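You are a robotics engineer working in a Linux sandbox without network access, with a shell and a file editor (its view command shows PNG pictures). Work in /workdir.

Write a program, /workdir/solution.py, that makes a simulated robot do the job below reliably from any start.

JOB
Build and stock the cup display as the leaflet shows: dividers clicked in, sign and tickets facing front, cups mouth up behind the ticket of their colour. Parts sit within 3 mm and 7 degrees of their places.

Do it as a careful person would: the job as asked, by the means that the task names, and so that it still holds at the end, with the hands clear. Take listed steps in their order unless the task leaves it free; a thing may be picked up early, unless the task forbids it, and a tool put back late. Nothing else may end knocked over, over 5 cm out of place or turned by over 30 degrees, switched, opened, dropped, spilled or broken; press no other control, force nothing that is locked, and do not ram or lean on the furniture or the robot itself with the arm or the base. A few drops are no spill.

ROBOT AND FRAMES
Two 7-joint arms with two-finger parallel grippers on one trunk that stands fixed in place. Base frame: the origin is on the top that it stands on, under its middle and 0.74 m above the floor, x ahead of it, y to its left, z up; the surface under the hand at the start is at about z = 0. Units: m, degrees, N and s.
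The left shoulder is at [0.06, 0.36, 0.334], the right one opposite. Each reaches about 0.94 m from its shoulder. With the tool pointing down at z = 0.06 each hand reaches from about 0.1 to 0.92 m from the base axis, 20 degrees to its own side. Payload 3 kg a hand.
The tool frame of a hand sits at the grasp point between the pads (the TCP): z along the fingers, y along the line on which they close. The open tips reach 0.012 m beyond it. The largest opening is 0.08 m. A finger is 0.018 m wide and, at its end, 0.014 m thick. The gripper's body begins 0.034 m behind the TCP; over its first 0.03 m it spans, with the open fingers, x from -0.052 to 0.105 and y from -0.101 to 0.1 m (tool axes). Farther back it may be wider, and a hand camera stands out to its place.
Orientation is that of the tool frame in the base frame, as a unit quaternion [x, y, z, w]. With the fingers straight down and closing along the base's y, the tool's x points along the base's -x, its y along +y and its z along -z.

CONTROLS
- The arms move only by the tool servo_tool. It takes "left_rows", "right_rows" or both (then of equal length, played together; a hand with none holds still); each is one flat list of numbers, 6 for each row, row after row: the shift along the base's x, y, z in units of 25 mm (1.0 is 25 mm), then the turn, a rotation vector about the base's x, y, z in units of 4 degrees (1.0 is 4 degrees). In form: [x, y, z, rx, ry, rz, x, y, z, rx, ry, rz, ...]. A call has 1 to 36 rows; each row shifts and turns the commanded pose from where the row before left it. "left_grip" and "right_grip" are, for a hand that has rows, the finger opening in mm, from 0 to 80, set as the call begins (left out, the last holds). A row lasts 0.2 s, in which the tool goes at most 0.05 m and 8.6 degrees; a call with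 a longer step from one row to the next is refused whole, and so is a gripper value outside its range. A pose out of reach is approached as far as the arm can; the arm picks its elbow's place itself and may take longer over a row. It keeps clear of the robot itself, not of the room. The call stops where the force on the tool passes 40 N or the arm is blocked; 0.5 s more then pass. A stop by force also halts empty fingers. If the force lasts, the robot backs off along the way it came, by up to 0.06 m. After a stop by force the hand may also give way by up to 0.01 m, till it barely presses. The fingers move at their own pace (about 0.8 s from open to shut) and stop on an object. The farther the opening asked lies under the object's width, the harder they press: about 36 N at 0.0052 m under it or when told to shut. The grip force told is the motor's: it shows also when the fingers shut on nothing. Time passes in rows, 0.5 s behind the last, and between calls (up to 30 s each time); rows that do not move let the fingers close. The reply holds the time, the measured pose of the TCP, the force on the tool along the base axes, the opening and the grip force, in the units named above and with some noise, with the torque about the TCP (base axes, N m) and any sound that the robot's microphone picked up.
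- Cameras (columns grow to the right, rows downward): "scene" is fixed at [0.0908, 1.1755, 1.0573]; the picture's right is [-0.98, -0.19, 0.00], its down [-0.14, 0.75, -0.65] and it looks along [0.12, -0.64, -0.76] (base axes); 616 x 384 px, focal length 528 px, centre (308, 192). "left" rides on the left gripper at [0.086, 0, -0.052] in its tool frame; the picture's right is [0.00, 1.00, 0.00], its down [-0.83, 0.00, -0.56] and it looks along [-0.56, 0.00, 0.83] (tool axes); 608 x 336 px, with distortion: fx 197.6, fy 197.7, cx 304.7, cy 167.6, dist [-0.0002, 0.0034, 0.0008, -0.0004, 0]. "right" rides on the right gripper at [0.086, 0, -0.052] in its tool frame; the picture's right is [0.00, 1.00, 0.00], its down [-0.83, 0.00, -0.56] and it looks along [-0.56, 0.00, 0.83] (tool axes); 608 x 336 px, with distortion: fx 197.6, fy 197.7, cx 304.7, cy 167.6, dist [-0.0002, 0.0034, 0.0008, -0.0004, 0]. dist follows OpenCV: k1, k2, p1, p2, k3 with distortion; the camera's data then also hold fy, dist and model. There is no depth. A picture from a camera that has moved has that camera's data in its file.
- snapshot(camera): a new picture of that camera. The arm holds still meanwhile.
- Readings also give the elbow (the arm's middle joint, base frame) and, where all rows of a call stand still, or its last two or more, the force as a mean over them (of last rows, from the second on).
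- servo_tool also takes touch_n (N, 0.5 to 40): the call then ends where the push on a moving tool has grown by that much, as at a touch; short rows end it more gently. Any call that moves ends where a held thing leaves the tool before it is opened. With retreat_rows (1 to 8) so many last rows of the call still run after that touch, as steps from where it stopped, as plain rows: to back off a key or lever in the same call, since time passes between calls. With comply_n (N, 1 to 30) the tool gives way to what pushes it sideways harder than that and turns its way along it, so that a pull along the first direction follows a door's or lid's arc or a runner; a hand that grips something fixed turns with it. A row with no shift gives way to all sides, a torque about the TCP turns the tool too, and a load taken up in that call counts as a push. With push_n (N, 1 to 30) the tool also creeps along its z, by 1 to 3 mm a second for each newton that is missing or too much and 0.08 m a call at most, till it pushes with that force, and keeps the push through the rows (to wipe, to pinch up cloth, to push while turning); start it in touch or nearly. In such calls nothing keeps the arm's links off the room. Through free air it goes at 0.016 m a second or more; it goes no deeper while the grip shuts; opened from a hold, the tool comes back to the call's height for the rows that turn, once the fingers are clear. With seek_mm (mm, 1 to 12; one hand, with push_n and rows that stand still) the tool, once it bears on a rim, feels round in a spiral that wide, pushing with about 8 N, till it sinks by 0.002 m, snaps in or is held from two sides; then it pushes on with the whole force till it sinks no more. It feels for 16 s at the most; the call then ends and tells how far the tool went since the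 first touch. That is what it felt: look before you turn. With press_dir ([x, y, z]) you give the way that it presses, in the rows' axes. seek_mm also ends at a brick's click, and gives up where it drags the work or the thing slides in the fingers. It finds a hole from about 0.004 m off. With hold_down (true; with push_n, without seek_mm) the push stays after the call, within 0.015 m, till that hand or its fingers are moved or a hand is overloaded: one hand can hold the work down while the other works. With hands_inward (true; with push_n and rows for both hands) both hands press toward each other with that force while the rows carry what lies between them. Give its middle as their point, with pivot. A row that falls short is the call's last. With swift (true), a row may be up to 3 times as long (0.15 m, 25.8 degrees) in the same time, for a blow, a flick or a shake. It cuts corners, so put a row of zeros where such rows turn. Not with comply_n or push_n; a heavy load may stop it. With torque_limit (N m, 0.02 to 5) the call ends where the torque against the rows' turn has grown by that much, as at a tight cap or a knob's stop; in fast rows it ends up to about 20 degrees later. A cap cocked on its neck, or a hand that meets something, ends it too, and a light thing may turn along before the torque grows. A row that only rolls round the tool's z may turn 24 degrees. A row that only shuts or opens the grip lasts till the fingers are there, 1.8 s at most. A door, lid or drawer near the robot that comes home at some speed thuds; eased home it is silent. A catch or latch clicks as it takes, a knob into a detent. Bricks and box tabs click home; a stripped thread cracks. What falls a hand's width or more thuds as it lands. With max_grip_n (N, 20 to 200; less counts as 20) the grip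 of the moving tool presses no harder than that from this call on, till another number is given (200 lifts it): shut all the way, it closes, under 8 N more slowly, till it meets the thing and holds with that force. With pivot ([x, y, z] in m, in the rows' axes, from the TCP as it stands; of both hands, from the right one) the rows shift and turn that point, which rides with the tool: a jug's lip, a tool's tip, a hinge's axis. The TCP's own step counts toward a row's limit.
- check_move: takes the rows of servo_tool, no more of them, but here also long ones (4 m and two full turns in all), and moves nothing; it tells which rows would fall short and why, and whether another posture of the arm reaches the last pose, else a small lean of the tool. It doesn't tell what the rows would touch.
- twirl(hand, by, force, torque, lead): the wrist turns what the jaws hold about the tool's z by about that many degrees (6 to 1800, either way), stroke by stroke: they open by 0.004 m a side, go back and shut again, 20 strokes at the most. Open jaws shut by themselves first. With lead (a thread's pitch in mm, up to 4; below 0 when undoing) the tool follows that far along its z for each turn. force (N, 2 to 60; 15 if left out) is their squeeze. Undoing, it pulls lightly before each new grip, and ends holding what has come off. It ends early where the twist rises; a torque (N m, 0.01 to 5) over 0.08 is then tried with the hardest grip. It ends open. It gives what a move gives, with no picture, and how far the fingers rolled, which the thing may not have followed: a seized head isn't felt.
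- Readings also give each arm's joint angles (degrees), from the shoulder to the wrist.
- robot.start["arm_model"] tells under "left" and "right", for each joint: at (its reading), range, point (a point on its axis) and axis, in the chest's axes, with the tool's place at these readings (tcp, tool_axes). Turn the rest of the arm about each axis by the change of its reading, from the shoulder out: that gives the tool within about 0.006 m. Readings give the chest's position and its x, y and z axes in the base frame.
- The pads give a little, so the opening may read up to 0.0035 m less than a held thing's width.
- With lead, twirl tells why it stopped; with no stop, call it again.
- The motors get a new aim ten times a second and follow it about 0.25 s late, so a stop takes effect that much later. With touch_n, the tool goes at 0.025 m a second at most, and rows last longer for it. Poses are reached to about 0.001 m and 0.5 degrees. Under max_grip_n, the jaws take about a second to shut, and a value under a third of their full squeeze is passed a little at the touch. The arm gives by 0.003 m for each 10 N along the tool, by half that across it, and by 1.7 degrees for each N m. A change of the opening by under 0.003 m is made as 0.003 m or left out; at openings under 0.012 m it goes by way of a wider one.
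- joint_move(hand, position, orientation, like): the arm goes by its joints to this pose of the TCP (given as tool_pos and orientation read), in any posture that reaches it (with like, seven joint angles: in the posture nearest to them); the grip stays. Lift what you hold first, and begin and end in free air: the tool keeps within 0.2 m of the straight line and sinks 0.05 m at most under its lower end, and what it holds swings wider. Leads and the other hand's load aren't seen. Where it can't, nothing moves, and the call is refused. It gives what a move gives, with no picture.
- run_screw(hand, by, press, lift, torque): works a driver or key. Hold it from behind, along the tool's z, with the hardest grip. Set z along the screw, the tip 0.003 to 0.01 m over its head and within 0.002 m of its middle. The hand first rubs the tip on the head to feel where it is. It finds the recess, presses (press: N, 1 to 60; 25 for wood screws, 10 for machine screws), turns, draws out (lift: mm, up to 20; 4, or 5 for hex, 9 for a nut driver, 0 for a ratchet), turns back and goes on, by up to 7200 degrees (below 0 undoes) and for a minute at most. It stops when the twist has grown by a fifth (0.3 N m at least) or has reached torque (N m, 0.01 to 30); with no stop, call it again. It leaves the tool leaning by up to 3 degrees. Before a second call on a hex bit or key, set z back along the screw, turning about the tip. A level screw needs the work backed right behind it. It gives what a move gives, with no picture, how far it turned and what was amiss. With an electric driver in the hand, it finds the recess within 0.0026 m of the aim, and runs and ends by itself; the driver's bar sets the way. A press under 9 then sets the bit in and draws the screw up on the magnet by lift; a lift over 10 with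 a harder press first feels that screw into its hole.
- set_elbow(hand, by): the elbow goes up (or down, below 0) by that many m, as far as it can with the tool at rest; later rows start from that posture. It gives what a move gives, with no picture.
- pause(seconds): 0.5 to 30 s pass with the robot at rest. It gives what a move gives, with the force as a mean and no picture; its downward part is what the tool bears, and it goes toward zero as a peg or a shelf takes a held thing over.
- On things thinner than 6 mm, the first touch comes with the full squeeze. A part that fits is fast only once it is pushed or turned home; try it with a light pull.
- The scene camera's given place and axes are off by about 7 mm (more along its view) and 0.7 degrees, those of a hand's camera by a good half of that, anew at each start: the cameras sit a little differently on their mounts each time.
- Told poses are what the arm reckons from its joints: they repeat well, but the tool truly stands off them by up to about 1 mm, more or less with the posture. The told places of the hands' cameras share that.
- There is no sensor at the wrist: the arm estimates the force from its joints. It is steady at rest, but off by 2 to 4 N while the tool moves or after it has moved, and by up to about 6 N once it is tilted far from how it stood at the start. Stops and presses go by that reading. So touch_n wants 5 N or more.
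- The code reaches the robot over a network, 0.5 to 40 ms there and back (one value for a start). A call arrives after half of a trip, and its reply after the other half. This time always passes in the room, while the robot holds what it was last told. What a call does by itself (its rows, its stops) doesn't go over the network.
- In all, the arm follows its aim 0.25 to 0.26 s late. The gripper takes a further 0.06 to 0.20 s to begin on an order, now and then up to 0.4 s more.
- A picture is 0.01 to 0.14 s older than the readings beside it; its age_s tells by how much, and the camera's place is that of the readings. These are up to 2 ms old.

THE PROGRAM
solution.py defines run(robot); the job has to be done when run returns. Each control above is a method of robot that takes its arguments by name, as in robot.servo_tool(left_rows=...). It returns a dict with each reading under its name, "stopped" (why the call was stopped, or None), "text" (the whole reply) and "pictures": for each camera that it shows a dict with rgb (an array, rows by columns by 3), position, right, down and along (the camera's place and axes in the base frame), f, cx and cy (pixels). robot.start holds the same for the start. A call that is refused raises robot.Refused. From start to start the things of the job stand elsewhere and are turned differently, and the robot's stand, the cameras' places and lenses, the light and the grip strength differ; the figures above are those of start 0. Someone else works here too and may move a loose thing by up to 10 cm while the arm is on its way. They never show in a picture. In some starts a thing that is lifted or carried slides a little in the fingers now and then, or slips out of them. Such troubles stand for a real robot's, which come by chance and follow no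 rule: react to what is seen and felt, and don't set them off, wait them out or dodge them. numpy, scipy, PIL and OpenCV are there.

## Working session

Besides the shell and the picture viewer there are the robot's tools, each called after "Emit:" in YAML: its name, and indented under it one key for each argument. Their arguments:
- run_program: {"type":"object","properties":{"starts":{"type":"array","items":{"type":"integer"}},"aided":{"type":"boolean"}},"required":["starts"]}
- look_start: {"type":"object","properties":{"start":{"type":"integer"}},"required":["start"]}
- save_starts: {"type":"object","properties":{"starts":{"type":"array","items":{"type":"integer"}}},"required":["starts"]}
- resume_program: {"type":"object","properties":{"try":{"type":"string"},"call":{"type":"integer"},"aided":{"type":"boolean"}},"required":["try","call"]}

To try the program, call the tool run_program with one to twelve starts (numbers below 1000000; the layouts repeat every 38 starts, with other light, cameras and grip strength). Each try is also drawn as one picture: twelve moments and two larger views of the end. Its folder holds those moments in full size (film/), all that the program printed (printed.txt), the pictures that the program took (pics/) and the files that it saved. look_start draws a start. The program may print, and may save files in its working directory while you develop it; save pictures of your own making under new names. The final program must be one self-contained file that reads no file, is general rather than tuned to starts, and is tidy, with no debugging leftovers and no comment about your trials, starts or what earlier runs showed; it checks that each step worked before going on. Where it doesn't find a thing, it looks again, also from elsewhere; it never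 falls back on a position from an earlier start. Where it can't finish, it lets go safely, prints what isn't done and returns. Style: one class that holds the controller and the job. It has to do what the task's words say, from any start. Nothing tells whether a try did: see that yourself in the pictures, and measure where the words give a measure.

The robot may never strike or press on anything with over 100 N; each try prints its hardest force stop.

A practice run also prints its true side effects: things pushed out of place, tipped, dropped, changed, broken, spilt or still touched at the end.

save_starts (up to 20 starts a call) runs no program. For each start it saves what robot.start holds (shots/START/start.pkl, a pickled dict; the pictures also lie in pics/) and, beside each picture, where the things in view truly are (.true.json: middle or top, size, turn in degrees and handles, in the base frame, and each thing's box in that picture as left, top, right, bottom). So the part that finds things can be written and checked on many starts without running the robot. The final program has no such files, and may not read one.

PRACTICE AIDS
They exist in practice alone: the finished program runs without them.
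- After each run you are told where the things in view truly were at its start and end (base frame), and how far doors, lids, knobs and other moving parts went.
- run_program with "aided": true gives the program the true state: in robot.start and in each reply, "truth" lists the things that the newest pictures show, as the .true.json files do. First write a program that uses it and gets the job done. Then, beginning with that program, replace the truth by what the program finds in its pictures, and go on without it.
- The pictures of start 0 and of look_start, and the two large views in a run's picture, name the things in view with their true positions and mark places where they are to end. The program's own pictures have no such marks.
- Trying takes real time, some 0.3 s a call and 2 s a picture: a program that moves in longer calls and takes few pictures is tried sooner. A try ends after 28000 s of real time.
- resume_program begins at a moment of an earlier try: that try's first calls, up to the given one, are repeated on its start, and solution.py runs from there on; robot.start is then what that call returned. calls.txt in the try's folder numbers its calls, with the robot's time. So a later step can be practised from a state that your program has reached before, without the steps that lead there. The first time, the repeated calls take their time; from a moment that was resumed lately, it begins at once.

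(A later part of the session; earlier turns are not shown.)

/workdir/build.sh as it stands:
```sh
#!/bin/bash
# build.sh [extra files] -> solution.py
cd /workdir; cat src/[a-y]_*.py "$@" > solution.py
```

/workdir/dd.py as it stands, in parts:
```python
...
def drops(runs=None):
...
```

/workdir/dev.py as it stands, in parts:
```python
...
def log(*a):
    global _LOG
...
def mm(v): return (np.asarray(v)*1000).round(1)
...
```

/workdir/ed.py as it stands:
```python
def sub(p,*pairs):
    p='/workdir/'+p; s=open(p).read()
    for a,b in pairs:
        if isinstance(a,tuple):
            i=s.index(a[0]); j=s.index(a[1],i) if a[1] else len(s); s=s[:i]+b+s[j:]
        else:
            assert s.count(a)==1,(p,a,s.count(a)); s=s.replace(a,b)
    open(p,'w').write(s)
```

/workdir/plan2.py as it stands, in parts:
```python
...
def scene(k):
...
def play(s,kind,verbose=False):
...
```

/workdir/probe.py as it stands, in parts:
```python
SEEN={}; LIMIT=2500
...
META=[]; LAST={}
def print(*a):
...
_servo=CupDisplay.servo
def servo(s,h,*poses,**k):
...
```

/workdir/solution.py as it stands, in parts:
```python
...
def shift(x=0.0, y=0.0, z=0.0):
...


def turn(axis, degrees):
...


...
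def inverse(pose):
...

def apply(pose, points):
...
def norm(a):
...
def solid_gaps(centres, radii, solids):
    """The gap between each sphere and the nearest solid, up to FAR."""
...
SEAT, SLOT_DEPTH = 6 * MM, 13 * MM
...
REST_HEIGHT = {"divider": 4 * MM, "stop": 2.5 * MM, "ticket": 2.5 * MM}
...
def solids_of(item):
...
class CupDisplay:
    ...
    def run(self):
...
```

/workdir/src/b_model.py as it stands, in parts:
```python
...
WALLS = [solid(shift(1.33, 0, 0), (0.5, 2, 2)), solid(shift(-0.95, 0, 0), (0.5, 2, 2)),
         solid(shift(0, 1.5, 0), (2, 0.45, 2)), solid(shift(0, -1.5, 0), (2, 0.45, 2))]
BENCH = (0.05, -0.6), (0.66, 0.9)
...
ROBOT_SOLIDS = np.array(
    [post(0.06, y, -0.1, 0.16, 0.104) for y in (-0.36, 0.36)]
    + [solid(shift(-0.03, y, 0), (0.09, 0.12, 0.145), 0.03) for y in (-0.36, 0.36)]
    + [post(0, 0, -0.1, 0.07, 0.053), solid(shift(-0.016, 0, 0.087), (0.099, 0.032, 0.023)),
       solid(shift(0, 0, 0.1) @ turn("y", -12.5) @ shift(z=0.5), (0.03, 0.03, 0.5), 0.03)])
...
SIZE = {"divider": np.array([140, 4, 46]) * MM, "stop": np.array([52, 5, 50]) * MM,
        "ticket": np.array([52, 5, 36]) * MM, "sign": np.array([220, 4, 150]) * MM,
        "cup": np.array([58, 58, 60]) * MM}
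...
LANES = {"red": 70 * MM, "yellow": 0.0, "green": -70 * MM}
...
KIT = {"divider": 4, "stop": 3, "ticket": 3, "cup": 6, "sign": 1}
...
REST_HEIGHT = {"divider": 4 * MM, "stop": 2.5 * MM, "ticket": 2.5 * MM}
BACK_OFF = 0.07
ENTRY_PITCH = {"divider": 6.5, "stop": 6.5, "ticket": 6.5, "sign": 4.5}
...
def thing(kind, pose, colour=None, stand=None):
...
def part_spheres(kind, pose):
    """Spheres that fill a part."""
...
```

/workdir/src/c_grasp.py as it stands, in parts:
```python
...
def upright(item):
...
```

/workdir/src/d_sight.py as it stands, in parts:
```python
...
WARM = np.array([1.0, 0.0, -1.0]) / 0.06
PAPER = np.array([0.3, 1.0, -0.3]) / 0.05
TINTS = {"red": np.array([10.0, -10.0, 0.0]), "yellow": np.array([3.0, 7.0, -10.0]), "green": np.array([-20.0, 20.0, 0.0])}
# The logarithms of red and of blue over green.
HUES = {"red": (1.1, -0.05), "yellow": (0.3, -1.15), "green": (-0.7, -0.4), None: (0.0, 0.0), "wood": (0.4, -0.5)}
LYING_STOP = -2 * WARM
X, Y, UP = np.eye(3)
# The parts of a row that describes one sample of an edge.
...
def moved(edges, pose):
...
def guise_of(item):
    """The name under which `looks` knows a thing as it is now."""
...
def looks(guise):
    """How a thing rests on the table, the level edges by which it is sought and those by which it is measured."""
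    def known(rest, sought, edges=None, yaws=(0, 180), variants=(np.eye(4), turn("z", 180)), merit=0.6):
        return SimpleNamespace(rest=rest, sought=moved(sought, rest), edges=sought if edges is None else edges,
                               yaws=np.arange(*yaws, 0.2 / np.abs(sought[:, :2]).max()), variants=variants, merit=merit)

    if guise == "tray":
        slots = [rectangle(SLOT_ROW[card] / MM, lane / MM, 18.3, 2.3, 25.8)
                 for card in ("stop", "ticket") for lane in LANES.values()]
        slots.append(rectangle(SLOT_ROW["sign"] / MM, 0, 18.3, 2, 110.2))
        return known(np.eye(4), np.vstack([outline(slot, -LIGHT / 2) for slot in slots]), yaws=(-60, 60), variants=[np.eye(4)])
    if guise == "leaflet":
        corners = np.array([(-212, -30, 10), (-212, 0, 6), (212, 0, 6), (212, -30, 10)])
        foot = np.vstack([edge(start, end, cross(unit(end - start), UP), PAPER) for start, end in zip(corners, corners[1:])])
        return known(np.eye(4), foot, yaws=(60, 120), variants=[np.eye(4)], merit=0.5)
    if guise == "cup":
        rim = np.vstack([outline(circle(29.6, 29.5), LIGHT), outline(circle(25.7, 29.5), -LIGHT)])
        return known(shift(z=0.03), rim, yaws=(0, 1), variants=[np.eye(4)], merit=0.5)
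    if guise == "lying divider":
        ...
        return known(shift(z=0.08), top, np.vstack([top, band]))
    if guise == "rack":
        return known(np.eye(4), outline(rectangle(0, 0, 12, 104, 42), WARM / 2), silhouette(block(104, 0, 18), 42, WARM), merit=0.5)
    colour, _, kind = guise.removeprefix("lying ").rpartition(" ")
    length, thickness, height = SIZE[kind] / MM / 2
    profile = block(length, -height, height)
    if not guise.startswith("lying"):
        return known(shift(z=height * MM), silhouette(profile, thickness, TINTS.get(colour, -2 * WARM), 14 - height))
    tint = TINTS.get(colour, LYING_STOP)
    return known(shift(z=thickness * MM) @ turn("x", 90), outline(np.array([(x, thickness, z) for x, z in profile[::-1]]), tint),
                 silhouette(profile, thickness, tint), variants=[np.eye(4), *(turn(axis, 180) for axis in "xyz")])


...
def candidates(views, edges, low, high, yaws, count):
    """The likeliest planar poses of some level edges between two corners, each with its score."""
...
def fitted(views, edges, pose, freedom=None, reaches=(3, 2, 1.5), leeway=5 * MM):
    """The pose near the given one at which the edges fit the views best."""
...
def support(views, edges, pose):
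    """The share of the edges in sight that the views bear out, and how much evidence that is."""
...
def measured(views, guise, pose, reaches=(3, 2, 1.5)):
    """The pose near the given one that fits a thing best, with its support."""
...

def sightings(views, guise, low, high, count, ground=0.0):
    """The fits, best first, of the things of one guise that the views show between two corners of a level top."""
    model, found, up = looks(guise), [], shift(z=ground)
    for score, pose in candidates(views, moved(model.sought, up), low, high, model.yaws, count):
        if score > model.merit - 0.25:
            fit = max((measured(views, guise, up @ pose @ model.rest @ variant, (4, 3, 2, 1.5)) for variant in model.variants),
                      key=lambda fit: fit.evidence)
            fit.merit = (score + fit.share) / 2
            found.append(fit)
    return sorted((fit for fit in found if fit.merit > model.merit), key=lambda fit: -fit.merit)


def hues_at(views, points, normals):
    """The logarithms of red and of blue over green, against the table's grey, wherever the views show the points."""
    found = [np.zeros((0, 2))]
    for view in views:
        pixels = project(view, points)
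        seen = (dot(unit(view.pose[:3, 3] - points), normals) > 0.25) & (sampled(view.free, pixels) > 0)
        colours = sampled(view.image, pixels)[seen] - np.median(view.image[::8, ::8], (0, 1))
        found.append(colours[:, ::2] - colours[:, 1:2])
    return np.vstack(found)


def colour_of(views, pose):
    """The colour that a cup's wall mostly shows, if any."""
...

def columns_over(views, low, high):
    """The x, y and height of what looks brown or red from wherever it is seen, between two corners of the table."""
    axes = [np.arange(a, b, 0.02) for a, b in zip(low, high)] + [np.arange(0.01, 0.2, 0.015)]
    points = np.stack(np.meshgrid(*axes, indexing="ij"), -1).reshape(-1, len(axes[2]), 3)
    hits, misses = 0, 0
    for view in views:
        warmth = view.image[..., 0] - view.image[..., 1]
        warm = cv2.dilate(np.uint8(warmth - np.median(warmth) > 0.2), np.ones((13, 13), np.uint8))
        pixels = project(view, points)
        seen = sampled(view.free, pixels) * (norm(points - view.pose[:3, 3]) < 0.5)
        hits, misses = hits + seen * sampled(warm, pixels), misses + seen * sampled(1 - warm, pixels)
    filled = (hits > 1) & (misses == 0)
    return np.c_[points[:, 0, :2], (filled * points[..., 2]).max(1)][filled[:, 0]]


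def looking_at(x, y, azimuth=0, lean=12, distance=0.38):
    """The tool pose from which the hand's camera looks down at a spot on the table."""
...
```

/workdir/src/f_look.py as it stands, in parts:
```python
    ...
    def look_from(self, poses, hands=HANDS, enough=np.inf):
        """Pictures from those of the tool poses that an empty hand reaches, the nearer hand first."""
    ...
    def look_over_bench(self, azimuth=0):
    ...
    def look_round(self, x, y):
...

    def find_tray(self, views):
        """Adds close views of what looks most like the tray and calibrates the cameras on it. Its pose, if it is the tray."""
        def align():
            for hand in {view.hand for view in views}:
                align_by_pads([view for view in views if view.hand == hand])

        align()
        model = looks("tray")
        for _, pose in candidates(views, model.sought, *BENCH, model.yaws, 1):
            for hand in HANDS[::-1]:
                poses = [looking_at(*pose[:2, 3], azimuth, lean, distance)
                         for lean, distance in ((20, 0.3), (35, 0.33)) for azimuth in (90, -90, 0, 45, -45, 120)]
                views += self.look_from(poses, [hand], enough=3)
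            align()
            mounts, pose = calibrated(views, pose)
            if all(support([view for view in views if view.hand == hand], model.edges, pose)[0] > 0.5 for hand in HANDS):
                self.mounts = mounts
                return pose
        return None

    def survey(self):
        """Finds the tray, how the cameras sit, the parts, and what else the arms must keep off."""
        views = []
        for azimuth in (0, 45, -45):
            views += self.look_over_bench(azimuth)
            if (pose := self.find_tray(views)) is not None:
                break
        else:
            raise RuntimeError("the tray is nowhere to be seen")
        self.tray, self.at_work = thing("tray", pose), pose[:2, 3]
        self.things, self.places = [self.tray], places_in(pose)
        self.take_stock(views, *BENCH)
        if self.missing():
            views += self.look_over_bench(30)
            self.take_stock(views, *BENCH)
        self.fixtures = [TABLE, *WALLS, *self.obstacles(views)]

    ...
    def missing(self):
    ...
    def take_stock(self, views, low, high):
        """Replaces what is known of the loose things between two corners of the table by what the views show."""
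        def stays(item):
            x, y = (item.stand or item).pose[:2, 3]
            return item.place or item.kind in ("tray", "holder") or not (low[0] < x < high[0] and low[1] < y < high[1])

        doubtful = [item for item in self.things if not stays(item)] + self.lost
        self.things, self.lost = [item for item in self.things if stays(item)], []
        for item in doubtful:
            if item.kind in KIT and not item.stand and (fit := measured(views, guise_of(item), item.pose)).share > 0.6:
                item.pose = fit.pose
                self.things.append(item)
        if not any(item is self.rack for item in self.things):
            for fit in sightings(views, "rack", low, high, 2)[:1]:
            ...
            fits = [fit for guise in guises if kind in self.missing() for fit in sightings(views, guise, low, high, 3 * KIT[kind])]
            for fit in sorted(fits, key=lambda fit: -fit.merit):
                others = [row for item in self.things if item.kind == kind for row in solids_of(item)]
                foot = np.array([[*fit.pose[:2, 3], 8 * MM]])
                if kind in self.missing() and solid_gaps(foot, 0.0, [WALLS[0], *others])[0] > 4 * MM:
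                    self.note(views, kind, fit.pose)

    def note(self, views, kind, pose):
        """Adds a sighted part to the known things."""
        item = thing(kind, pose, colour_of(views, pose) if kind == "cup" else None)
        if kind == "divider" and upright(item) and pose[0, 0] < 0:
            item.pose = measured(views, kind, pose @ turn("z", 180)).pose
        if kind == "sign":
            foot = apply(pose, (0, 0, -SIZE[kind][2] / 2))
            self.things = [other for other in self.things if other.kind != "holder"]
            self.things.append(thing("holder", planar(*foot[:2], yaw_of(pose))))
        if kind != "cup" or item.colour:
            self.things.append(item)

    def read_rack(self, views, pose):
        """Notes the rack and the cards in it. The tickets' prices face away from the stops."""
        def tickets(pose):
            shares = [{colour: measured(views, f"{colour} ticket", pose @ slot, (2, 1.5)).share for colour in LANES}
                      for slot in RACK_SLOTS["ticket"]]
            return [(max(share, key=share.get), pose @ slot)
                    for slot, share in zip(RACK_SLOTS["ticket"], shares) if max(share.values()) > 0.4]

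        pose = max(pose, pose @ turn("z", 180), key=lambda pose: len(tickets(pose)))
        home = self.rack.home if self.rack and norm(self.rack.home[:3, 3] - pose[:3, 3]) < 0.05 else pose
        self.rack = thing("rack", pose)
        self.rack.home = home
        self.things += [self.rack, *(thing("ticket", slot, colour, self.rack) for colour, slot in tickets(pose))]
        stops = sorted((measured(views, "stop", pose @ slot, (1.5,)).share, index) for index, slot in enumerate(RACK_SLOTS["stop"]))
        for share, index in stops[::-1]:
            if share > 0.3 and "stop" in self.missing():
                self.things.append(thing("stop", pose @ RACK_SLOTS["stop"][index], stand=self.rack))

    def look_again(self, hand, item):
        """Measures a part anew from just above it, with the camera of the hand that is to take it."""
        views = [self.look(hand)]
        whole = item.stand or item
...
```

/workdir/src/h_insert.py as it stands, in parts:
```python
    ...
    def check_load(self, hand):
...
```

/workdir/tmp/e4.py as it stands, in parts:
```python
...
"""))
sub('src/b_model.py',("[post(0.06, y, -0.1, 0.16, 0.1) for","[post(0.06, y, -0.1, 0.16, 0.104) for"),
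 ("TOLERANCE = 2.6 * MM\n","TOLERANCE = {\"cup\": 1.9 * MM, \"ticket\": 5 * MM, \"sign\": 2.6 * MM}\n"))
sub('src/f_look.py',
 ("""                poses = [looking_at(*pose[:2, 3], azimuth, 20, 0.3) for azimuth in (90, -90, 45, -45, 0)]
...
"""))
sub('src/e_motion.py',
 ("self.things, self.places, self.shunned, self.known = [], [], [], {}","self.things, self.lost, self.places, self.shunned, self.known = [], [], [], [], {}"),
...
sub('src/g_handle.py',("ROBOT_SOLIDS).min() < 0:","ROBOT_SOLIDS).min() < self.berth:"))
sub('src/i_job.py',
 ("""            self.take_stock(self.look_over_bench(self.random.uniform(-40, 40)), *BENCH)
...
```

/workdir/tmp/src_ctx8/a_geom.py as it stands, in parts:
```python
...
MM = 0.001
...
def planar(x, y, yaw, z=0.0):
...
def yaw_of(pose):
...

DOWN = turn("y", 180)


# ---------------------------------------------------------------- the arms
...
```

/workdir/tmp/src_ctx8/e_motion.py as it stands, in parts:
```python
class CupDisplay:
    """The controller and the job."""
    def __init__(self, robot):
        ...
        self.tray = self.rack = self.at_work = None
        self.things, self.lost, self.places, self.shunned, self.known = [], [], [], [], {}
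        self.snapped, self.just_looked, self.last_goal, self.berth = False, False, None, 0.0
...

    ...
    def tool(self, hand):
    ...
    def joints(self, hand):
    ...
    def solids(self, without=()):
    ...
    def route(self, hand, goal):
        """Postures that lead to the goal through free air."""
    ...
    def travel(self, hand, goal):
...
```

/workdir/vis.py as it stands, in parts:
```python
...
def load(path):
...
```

```bash
cd /workdir && python3 - <<'E'
from ed import sub
sub('src/d_sight.py',
('LYING_STOP = -2 * WARM\n',''),
('PAPER = np.array([0.3, 1.0, -0.3]) / 0.05\n','PAPER = np.array([0.3, 1.0, -0.3]) / 0.05\nCLEAR = np.array([-1.0, 0.7, 0.3]) / 0.01\n'),
('tint = TINTS.get(colour, LYING_STOP)','tint = TINTS.get(colour, CLEAR)'),
(('def sightings(','def hues_at('),'''def sightings(views, guise, low, high, count, ground=0.0, merit=None):
    """The fits, best first, of the things of one guise that the views show between two corners of a level top."""
    model, found, up = looks(guise), [], shift(z=ground)
    merit = merit or model.merit
    for score, pose in candidates(views, moved(model.sought, up), low, high, model.yaws, count):
        if score > merit - 0.25:
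            fit = max((measured(views, guise, up @ pose @ model.rest @ variant, (4, 3, 2, 1.5)) for variant in model.variants),
                      key=lambda fit: fit.evidence)
            fit.merit = (score + fit.share) / 2
            found.append(fit)
    return sorted((fit for fit in found if fit.merit > merit), key=lambda fit: -fit.merit)


def fallen_sightings(views, name, spot):
    """The fits of a part that has come to rest near a spot, on the table or the tray, level or askew."""
    kind, found = name.split()[-1], []
    guises = [name, f"lying {name}"] if kind in REST_HEIGHT else [name]
    steepest = {"divider": 6, "sign": 4, "cup": 35}.get(kind, 18)
    tilts = [np.eye(4), *(turn(axis, sign * steepest) for axis in "xy" for sign in (1, -1))]
    for guise, ground in itertools.product(guises, (0, SEAT, SEAT + SLOT_DEPTH)):
        edges = looks(guise).edges
        for level in sightings(views, guise, spot - 0.09, spot + 0.09, 3, ground, 0.35):
            found.append(level)
            level.merit = level.share
            level.tag = guise[0] + str(int(ground * 1000))
            for tilt in tilts:
                pose = fitted(views, edges, level.pose @ tilt, np.diag([1, 1, 1, 25, 25, 25]), (6, 4, 3, 2, 1.5))
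                share, evidence = support(views, edges, pose)
                found.append(SimpleNamespace(pose=pose, merit=share - 0.08, tag=level.tag + "f", evidence=evidence))
    return found


'''))
E
./build.sh dev.py && cat > ft.py <<'E'
from dd import *
import solution as S, sys, time
D=drops()
def tilt(p): return np.degrees(np.arccos(p[2,2]))
def show(d,fits):
    out=[]
    for f in sorted(fits,key=lambda f:-f.merit):
        if len(out)<3 and all(norm(f.pose[:3,3]-o.pose[:3,3])>.012 for o in out): out.append(f)
    return ' '.join(f"[{f.tag} m{f.merit:.2f} v{f.evidence/1000:.0f} e{mm(norm(f.pose[:3,3]-d.c))} t{tilt(f.pose):.0f}]" for f in out)
for d in D:
    tray=d.views[0].things[0].pose; c=apply(inverse(tray),d.c)
    if not(d.t['tilt']>5 or abs(c[0])<.1 and abs(c[1])<.12) or (sys.argv[1:] and d.kind not in sys.argv): continue
    name=f'{d.colour} ticket' if d.kind=='ticket' else d.kind; t0=time.time()
    known=[row for t in d.views[0].things if t.kind not in('tray','rack','holder') for row in solids_of(t)]
    fits=fallen_sightings(d.views,name,d.at[:2,3])
    fits=[f for f in fits if solid_gaps(f.pose[None,:3,3],0.,known)[0]>.002]
    print(d.run[9:],d.kind,'z',mm(d.c[2]),'t',d.t['tilt'],'d',round(1000*norm(d.c[:2]-d.at[:2,3])),show(d,fits),round(time.time()-t0))
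E
python3 ft.py
```

```text
1 stop z 43.0 t 180 d 45 [l6 m0.43 v3 e53.4 t90] [l0 m0.43 v3 e102.3 t90] [l0 m0.42 v3 e70.6 t90] 1
1 stop z 43.0 t 180 d 48 [l6 m0.46 v3 e90.0 t90] [l0 m0.40 v3 e105.8 t90] [l19 m0.40 v4 e60.7 t90] 1
1 stop z 3.0 t 90 d 81 [l6 m0.55 v4 e32.4 t90] [l6 m0.44 v3 e5.9 t90] [l19 m0.44 v4 e37.2 t90] 1
1 ticket z 31.0 t 18 d 3 [g6f m0.80 v5 e3.0 t22] [g0 m0.62 v3 e14.6 t0] 1
1 cup z 36.0 t 0 d 0 [c6 m0.97 v26 e0.6 t0] 0
1 cup z 50.0 t 0 d 1 [c19 m0.95 v29 e1.1 t0] [c6 m0.57 v15 e14.0 t0] [c0f m0.39 v10 e30.8 t39] 0
1 cup z 36.0 t 0 d 1 [c6 m0.98 v26 e0.6 t0] [c19 m0.92 v27 e70.0 t0] [c0 m0.57 v13 e70.6 t0] 0
19 ticket z 12.0 t 53 d 11 [g0f m0.74 v3 e12.4 t3] [l19 m0.52 v5 e10.2 t90] [g6 m0.42 v2 e15.9 t0] 1
19 cup z 36.0 t 0 d 2 [c6 m0.93 v21 e1.0 t0] 0
19 sign z 87.0 t 6 d 19 [s6f m0.74 v30 e8.3 t4] [s6 m0.51 v19 e50.3 t2] [s19 m0.48 v21 e27.5 t3] 1
25 stop z 9.0 t 90 d 84 [l19f m0.52 v5 e6.0 t95] [l0 m0.52 v3 e7.9 t90] [l19 m0.39 v3 e85.8 t90] 1
25 stop z 18.0 t 86 d 84 [l19 m0.56 v5 e3.6 t90] [l6 m0.55 v4 e10.4 t90] [l19 m0.37 v3 e71.5 t90] 1
25 cup z 43.0 t 40 d 63  0
25 cup z 67.0 t 52 d 32 [c0 m0.92 v19 e71.2 t0] [c0 m0.78 v13 e65.4 t0] [c6f m0.30 v7 e53.3 t32] 0
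25 sign z 39.0 t 67 d 78  0
32 stop z 9.0 t 90 d 88 [l6 m0.58 v4 e2.1 t90] [l19 m0.51 v5 e12.9 t90] [l6 m0.40 v3 e25.6 t90] 1
32 ticket z 3.0 t 90 d 107 [l0f m0.38 v4 e15.2 t114] 1
32 ticket z 3.0 t 90 d 98 [l0 m0.88 v6 e0.6 t90] [y19 m0.44 v2 e77.8 t0] [l6 m0.40 v3 e190.1 t90] 1
32 cup z 36.0 t 0 d 13 [c6 m0.97 v25 e0.3 t0] 0
32 sign z 14.0 t 98 d 49  0
33 stop z 25.0 t 180 d 181 [l19 m0.47 v5 e173.9 t90] [l6 m0.40 v4 e173.3 t90] [l6f m0.34 v4 e248.7 t74] 1
33 ticket z 31.0 t 20 d 4 [y6f m0.76 v5 e4.3 t22] [y6 m0.61 v3 e9.3 t0] 1
33 sign z 87.0 t 3 d 12 [s0f m0.82 v42 e2.0 t3] [s6f m0.62 v33 e15.2 t3] [s0f m0.58 v24 e19.2 t3] 1
6 stop z 3.0 t 90 d 98 [l6 m0.46 v4 e122.5 t90] [l19 m0.44 v4 e117.8 t90] [l6 m0.43 v4 e97.0 t90] 1
6 ticket z 24.0 t 0 d 5 [y19 m0.78 v4 e13.0 tnan] [y0f m0.73 v4 e2.3 t14] 0
6 sign z 13.0 t 97 d 84  0/workdir/ft.py:4: RuntimeWarning: invalid value encountered in arccos
  def tilt(p): return np.degrees(np.arccos(p[2,2]))
```

```bash
cd /workdir && python3 - <<'E'
from ed import sub
sub('src/d_sight.py',
(('def fallen_sightings(','def hues_at('),'''def fallen_sightings(views, name, spot, radius):
    """The fits, best first, of a part that has come to rest near a spot, on the table or the tray, level or askew."""
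    kind, found = name.split()[-1], []
    guises = [name, f"lying {name}"] if kind in REST_HEIGHT else [name]
    tilts = [np.eye(4), *(turn(axis, sign * USUAL_TILT[kind]) for axis in "xy" for sign in (1, -1))]
    for guise, ground in itertools.product(guises, (0, SEAT, SEAT + SLOT_DEPTH)):
        edges = looks(guise).edges
        for level in sightings(views, guise, spot - radius, spot + radius, 5, ground, 0.3):
            found.append(SimpleNamespace(pose=level.pose, merit=level.share))
            for tilt in tilts:
                pose = fitted(views, edges, level.pose @ tilt, np.diag([1, 1, 1, 25, 25, 25]), (6, 4, 3, 2, 1.5))
                found.append(SimpleNamespace(pose=pose, merit=support(views, edges, pose)[0] - 0.06))
    return sorted(found, key=lambda fit: -fit.merit)


'''),
('''def columns_over(''','''def label_out(views, pose):
    """Of the poses in which a ticket has the same outline, the one that puts its white label where the views show it."""
    label = np.array([(x, 2.5, z) for x in range(-20, 2, 3) for z in (-3, 1, 5, 9)]) * MM

    def whiteness(pose):
        return np.sign(0.45 - norm(hues_at(views, apply(pose, label), pose[:3, 1]))).sum()

    return max((pose @ flip for flip in FLIPS if (pose @ flip)[2, 2] > -0.7), key=lambda pose: whiteness(pose) + pose[2, 2])


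def columns_over('''),
('variants=[np.eye(4), *(turn(axis, 180) for axis in "xyz")])','variants=[np.eye(4)])'),
)
sub('src/a_geom.py',('DOWN = turn("y", 180)\n','DOWN = turn("y", 180)\nFLIPS = [np.eye(4), *(turn(axis, 180) for axis in "xyz")]\n'))
sub('src/b_model.py',('BACK_OFF = 0.07','USUAL_TILT = {"divider": 6, "stop": 18, "ticket": 18, "cup": 35, "sign": 4}\nBACK_OFF = 0.07'))
sub('src/f_look.py',
('''    def find_tray(''','''    def look_closely(self, x, y):
        return self.look_from([looking_at(x, y, azimuth, 32, 0.22) for azimuth in (90, -90, 0, 45, -45, 135, -135)], enough=3)

    def find_tray('''),
(('            for fit in sorted(fits, key=lambda fit: -fit.merit):','    def read_rack('),'''            for fit in sorted(fits, key=lambda fit: -fit.merit):
                if kind in self.missing() and self.unclaimed(fit.pose, (kind, "tray")):
                    self.note(views, thing(kind, fit.pose))

    def unclaimed(self, pose, kinds):
        """Whether no known thing of these kinds stands where a part is sighted."""
        others = [row for item in self.things if item.kind in kinds for row in solids_of(item)]
        return solid_gaps(np.array([[*pose[:2, 3], 8 * MM]]), 0.0, [WALLS[0], *others])[0] > 4 * MM

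    def note(self, views, item):
        """Adds a sighted part to the known things, the right way round."""
        if item.kind == "cup":
            item.colour = colour_of(views, item.pose)
        if item.kind == "ticket":
            item.pose = label_out(views, item.pose)
        if item.kind == "divider" and upright(item) and item.pose[0, 0] < 0:
            item.pose = measured(views, "divider", item.pose @ turn("z", 180)).pose
        if item.kind == "sign" and self.unclaimed(item.pose, ["tray"]):
            foot = apply(item.pose, (0, 0, -SIZE["sign"][2] / 2))
            self.things = [other for other in self.things if other.kind != "holder"]
            self.things.append(thing("holder", planar(*foot[:2], yaw_of(item.pose))))
        if item.kind != "cup" or item.colour:
            self.things.append(item)

    def search_fallen(self, kind, spot):
        """Looks for a lost part round the spot where it was last had: from afar, then closely at what may be it."""
        had = [item.colour for item in self.things if item.kind == kind]
        colour = next(colour for colour in LANES if colour not in had) if kind == "ticket" else None
        name, tried = guise_of(thing(kind, np.eye(4), colour)), []
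        for lead in fallen_sightings(self.look_round(*spot), name, spot, 0.14):
            where = lead.pose[:2, 3]
            if len(tried) < 4 and self.unclaimed(lead.pose, KIT) and all(norm(where - other) > 0.03 for other in tried):
                tried.append(where)
                views = self.look_closely(*where)
                for fit in fallen_sightings(views, name, where, 0.035):
                    if fit.merit > 0.55 and self.unclaimed(fit.pose, KIT):
                        return self.note(views, thing(kind, fit.pose, colour))

'''))
sub('src/i_job.py',('''        if self.missing():
            self.take_stock(self.look_over_bench(self.random.uniform(-40, 40)), *BENCH)
''','''        self.last_had = {kind: self.last_had.get(kind, np.array([x, y])) for kind in self.missing()}
        for kind, spot in self.last_had.items():
            self.search_fallen(kind, spot)
        if self.missing():
            self.take_stock(self.look_over_bench(self.random.uniform(-40, 40)), *BENCH)
'''))
sub('src/e_motion.py',('self.things, self.lost, self.places, self.shunned, self.known = [], [], [], [], {}','self.things, self.lost, self.places, self.shunned, self.known, self.last_had = [], [], [], [], {}, {}'))
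E
./build.sh dev.py && cat > pl3.py <<'E'
from plan2 import *
rng=np.random.default_rng(int(sys.argv[1]))
for n in range(8):
    k=int(rng.choice([0,3,6,8,12,11])); kind=rng.choice(['stop','ticket']); s=scene(k); t0=time.time()
    for q in s.places:
        if q.kind=='divider' or q.kind=='stop' and kind=='ticket':
            it=next(t for t in s.things if t.kind==q.kind and not t.place); it.pose,it.stand,it.place,q.item=q.pose,None,q,it
    its=[t for t in s.things if t.kind==kind]; it=its[rng.integers(3)]; it.stand=None
    while True:
        P=planar(rng.uniform(.15,.45),s.tray.pose[1,3]+rng.uniform(-.35,.1),rng.uniform(0,360),.0025)@turn('x',rng.choice([90,-90]))
        sp=part_spheres(kind,shift(z=.005)@P)
        if solid_gaps(sp[:,:3],sp[:,3],s.solids([it])[1:]+list(ROBOT_SOLIDS)).min()>.005: break
    it.pose=P
    print(k,kind,mm(P[:2,3]),round(yaw_of(P)),play(s,kind),round(time.time()-t0),flush=True)
E
(timeout 500 python3 pl3.py 1 > tmp/p1.txt 2>&1 & timeout 500 python3 pl3.py 2 > tmp/p2.txt 2>&1; wait); cat tmp/p1.txt tmp/p2.txt | cut -c1-200
```

```text
6 ticket [158.3 -80.7] -166 t:DRAG,e4.0,e3.5,He1.1 19
12 stop [438.5   6.3] -165 s:1.7,e2.7,FAIL 23
3 ticket [152.1  70.4] -101 t:e2.7,He1.6,e2.7 19
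6 ticket [ 393.1 -266. ] -164 t:DRAG,e4.0,e3.5,FAIL 38
3 ticket [262.9 -30.8] -121 t:e3.1,stand,e1.4,He4.7 22
6 stop [441.5 -71.2] -75 s:DRAG,1.1,e2.8,He1.0 7
12 ticket [156.4  52. ] 22 t:e3.1,e4.5,He4.2 18
3 stop [ 259.8 -193.9] -130 s:1.7,2.3,FAIL 64
11 stop [440.2 187.3] 141 s:DRAG,0.9,2.1,He1.5 11
0 stop [283.8 123.2] 18 s:1.2,e2.8,Hstand,e4.1 26
12 stop [151.   88.3] -118 s:1.7,1.2,He1.5 3
3 stop [439.  224.3] 88 s:1.7,2.2,He1.1 5
8 ticket [219.4 109.6] 61 t:e2.4,stand,e4.4,He1.5 16
6 ticket [ 297.7 -388.1] 112 t:e4.1,e4.8,FAIL 48
12 ticket [435.9  29.6] 47 t:e2.1,He1.7,e2.6 18
12 stop [151.8  25.6] 50 s:1.7,1.2,FAIL 5
```

```bash
cd /workdir && cat >> probe.py <<'E'
_fs=fallen_sightings
def fallen_sightings(views,name,spot,radius):
    r=_fs(views,name,spot,radius)
    log('     ','far' if radius>.1 else 'close',name,len(views),mm(spot).round(),[(mm(f.pose[:3,3]).round().astype(int).tolist(),int(np.degrees(np.arccos(np.clip(f.pose[2,2],-1,1)))),round(float(f.merit),2)) for f in r[:1]])
    for m in META[-len(views):] if views else []: m['fall']=(name,list(spot),radius,len(META)); m['raw']=list(SEEN.values())
    return r
E
cat > slips.py <<'E'
LIMIT=1900; RNG=None; PLAN={}; CHANCE={'divider':.3,'stop':.35,'ticket':.45,'cup':.15,'sign':.3}
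def lose(s,h):
    L=s.load[h]; log('   SLIP',L.item.kind,PLAN.pop('mode'),mm((s.tool(h)@L.pose)[:3,3]))
    _servo(s,h,rest=3,opening=L.hold.width+4*MM); _servo(s,h,rest=2,opening=L.hold.width+10*MM)
    L.hold=copy.copy(L.hold); L.hold.width=.2; s.check_load(h)
_pick=CupDisplay.pick
def pick(s,p):
    PLAN.clear(); k=p.item.kind
    if RNG.random()<CHANCE[k] and not getattr(s,'cool',0): PLAN['mode']=RNG.choice(['above','entry'] if k=='sign' else ['lift','carry','carry','above','entry']); s.cool=2
    else: s.cool=max(getattr(s,'cool',0)-1,0)
    _pick(s,p)
    if PLAN.get('mode')=='lift': lose(s,p.hand)
CupDisplay.pick=pick
_put=CupDisplay.put
def put(s,leave):
    h=leave.hand
    if PLAN.get('mode')=='carry':
        way=[s.joints(h)]+s.route(h,leave.joints); i=RNG.integers(len(way)-1); s.travel(h,way[i]+RNG.uniform(.2,.8)*(way[i+1]-way[i])); lose(s,h)
    if PLAN.get('mode') in('above','entry'):
        s.travel(h,leave.joints)
        if PLAN['mode']=='entry': s.servo(h,shift(z=-.025)@s.aim[h],touch_n=8)
        lose(s,h)
    _put(s,leave)
CupDisplay.put=put
_run=run
def run(robot):
    global RNG
    RNG=np.random.default_rng(int(abs(robot.start['left_tool_pos'][1])*1e4)+int(robot.start['pictures']['left']['f']*100)); _run(robot)
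E
./build.sh dev.py probe.py slips.py && timeout 500 python3 smoke.py 030_start14 14; grep -cE "" tmp/smoke/log.txt; grep -E "CRASH|Error|^end|SAY|SLIP|far|close" tmp/smoke/log.txt | cut -c1-160 | head -30
```

```text
1444
SAY Setback: no way to bring a divider to its place.
      far divider 3 [301. 132.] [([348, 110, 23], 96, 0.36)]
      close divider 3 [348. 110.] [([304, 110, 41], 9, 0.27)]
      close divider 3 [270. 233.] [([228, 233, 37], 9, 0.26)]
      close divider 3 [348.  31.] [([307, 34, 42], 0, 0.26)]
      close divider 3 [348.  -2.] [([305, 0, 29], 0, 0.29)]
      far stop 3 [301. 132.] []
      far red ticket 3 [301. 132.] []
      far cup 3 [301. 132.] []
      far sign 3 [301. 132.] [([435, 276, 86], 8, 0.31)]
      close sign 3 [435. 276.] []
      close sign 3 [438. 238.] []
      close sign 3 [431. 194.] []
SAY Setback: no way to bring a divider to its place.
      far divider 3 [301. 132.] [([348, 110, 23], 96, 0.36)]
      close divider 3 [348. 110.] [([304, 110, 41], 9, 0.27)]
      close divider 3 [270. 233.] [([228, 233, 37], 9, 0.26)]
      close divider 3 [348.  31.] [([307, 34, 42], 0, 0.26)]
      close divider 3 [348.  -2.] [([305, 0, 29], 0, 0.29)]
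      far stop 3 [301. 132.] []
      far red ticket 3 [301. 132.] []
      far cup 3 [301. 132.] []
      far sign 3 [301. 132.] [([435, 276, 86], 8, 0.31)]
      close sign 3 [435. 276.] []
      close sign 3 [438. 238.] []
      close sign 3 [431. 194.] []
SAY Setback: no way to bring a divider to its place.
      far divider 3 [301. 132.] [([348, 110, 23], 96, 0.36)]
      close divider 3 [348. 110.] [([304, 110, 41], 9, 0.27)]
      close divider 3 [270. 233.] [([228, 233, 37], 9, 0.26)]
```

```bash
cd /workdir && ls src && wc -l src/* && cat build.sh && grep -E "SURVEY|SAY" tmp/smoke/log.txt | head -20
```

```text
a_geom.py
b_model.py
c_grasp.py
d_sight.py
e_motion.py
f_look.py
g_handle.py
h_insert.py
i_job.py
  261 src/a_geom.py
  109 src/b_model.py
   97 src/c_grasp.py
  418 src/d_sight.py
  217 src/e_motion.py
  204 src/f_look.py
  182 src/g_handle.py
  209 src/h_insert.py
   73 src/i_job.py
 1770 total
#!/bin/bash
# build.sh [extra files] -> solution.py
cd /workdir; cat src/[a-y]_*.py "$@" > solution.py
SURVEY tray [301.3 131.6] 0.10 missing ['divider', 'stop', 'ticket', 'cup', 'sign'] maxerr 0 unmatched 0 fixtures 9 lying 0 68s 59r
SAY Setback: no way to bring a divider to its place.
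SAY Setback: no way to bring a divider to its place.
SAY Setback: no way to bring a divider to its place.
SAY Setback: no way to bring a divider to its place.
SAY Setback: no way to bring a divider to its place.
SAY Setback: no way to bring a divider to its place.
SAY Setback: no way to bring a stop to its place.
SAY Setback: no way to bring a stop to its place.
SAY Setback: no way to bring a stop to its place.
SAY Setback: no way to bring a stop to its place.
SAY Setback: no way to bring a stop to its place.
SAY Setback: no way to bring a stop to its place.
SAY Setback: no way to bring a ticket to its place.
SAY Setback: no way to bring a ticket to its place.
```

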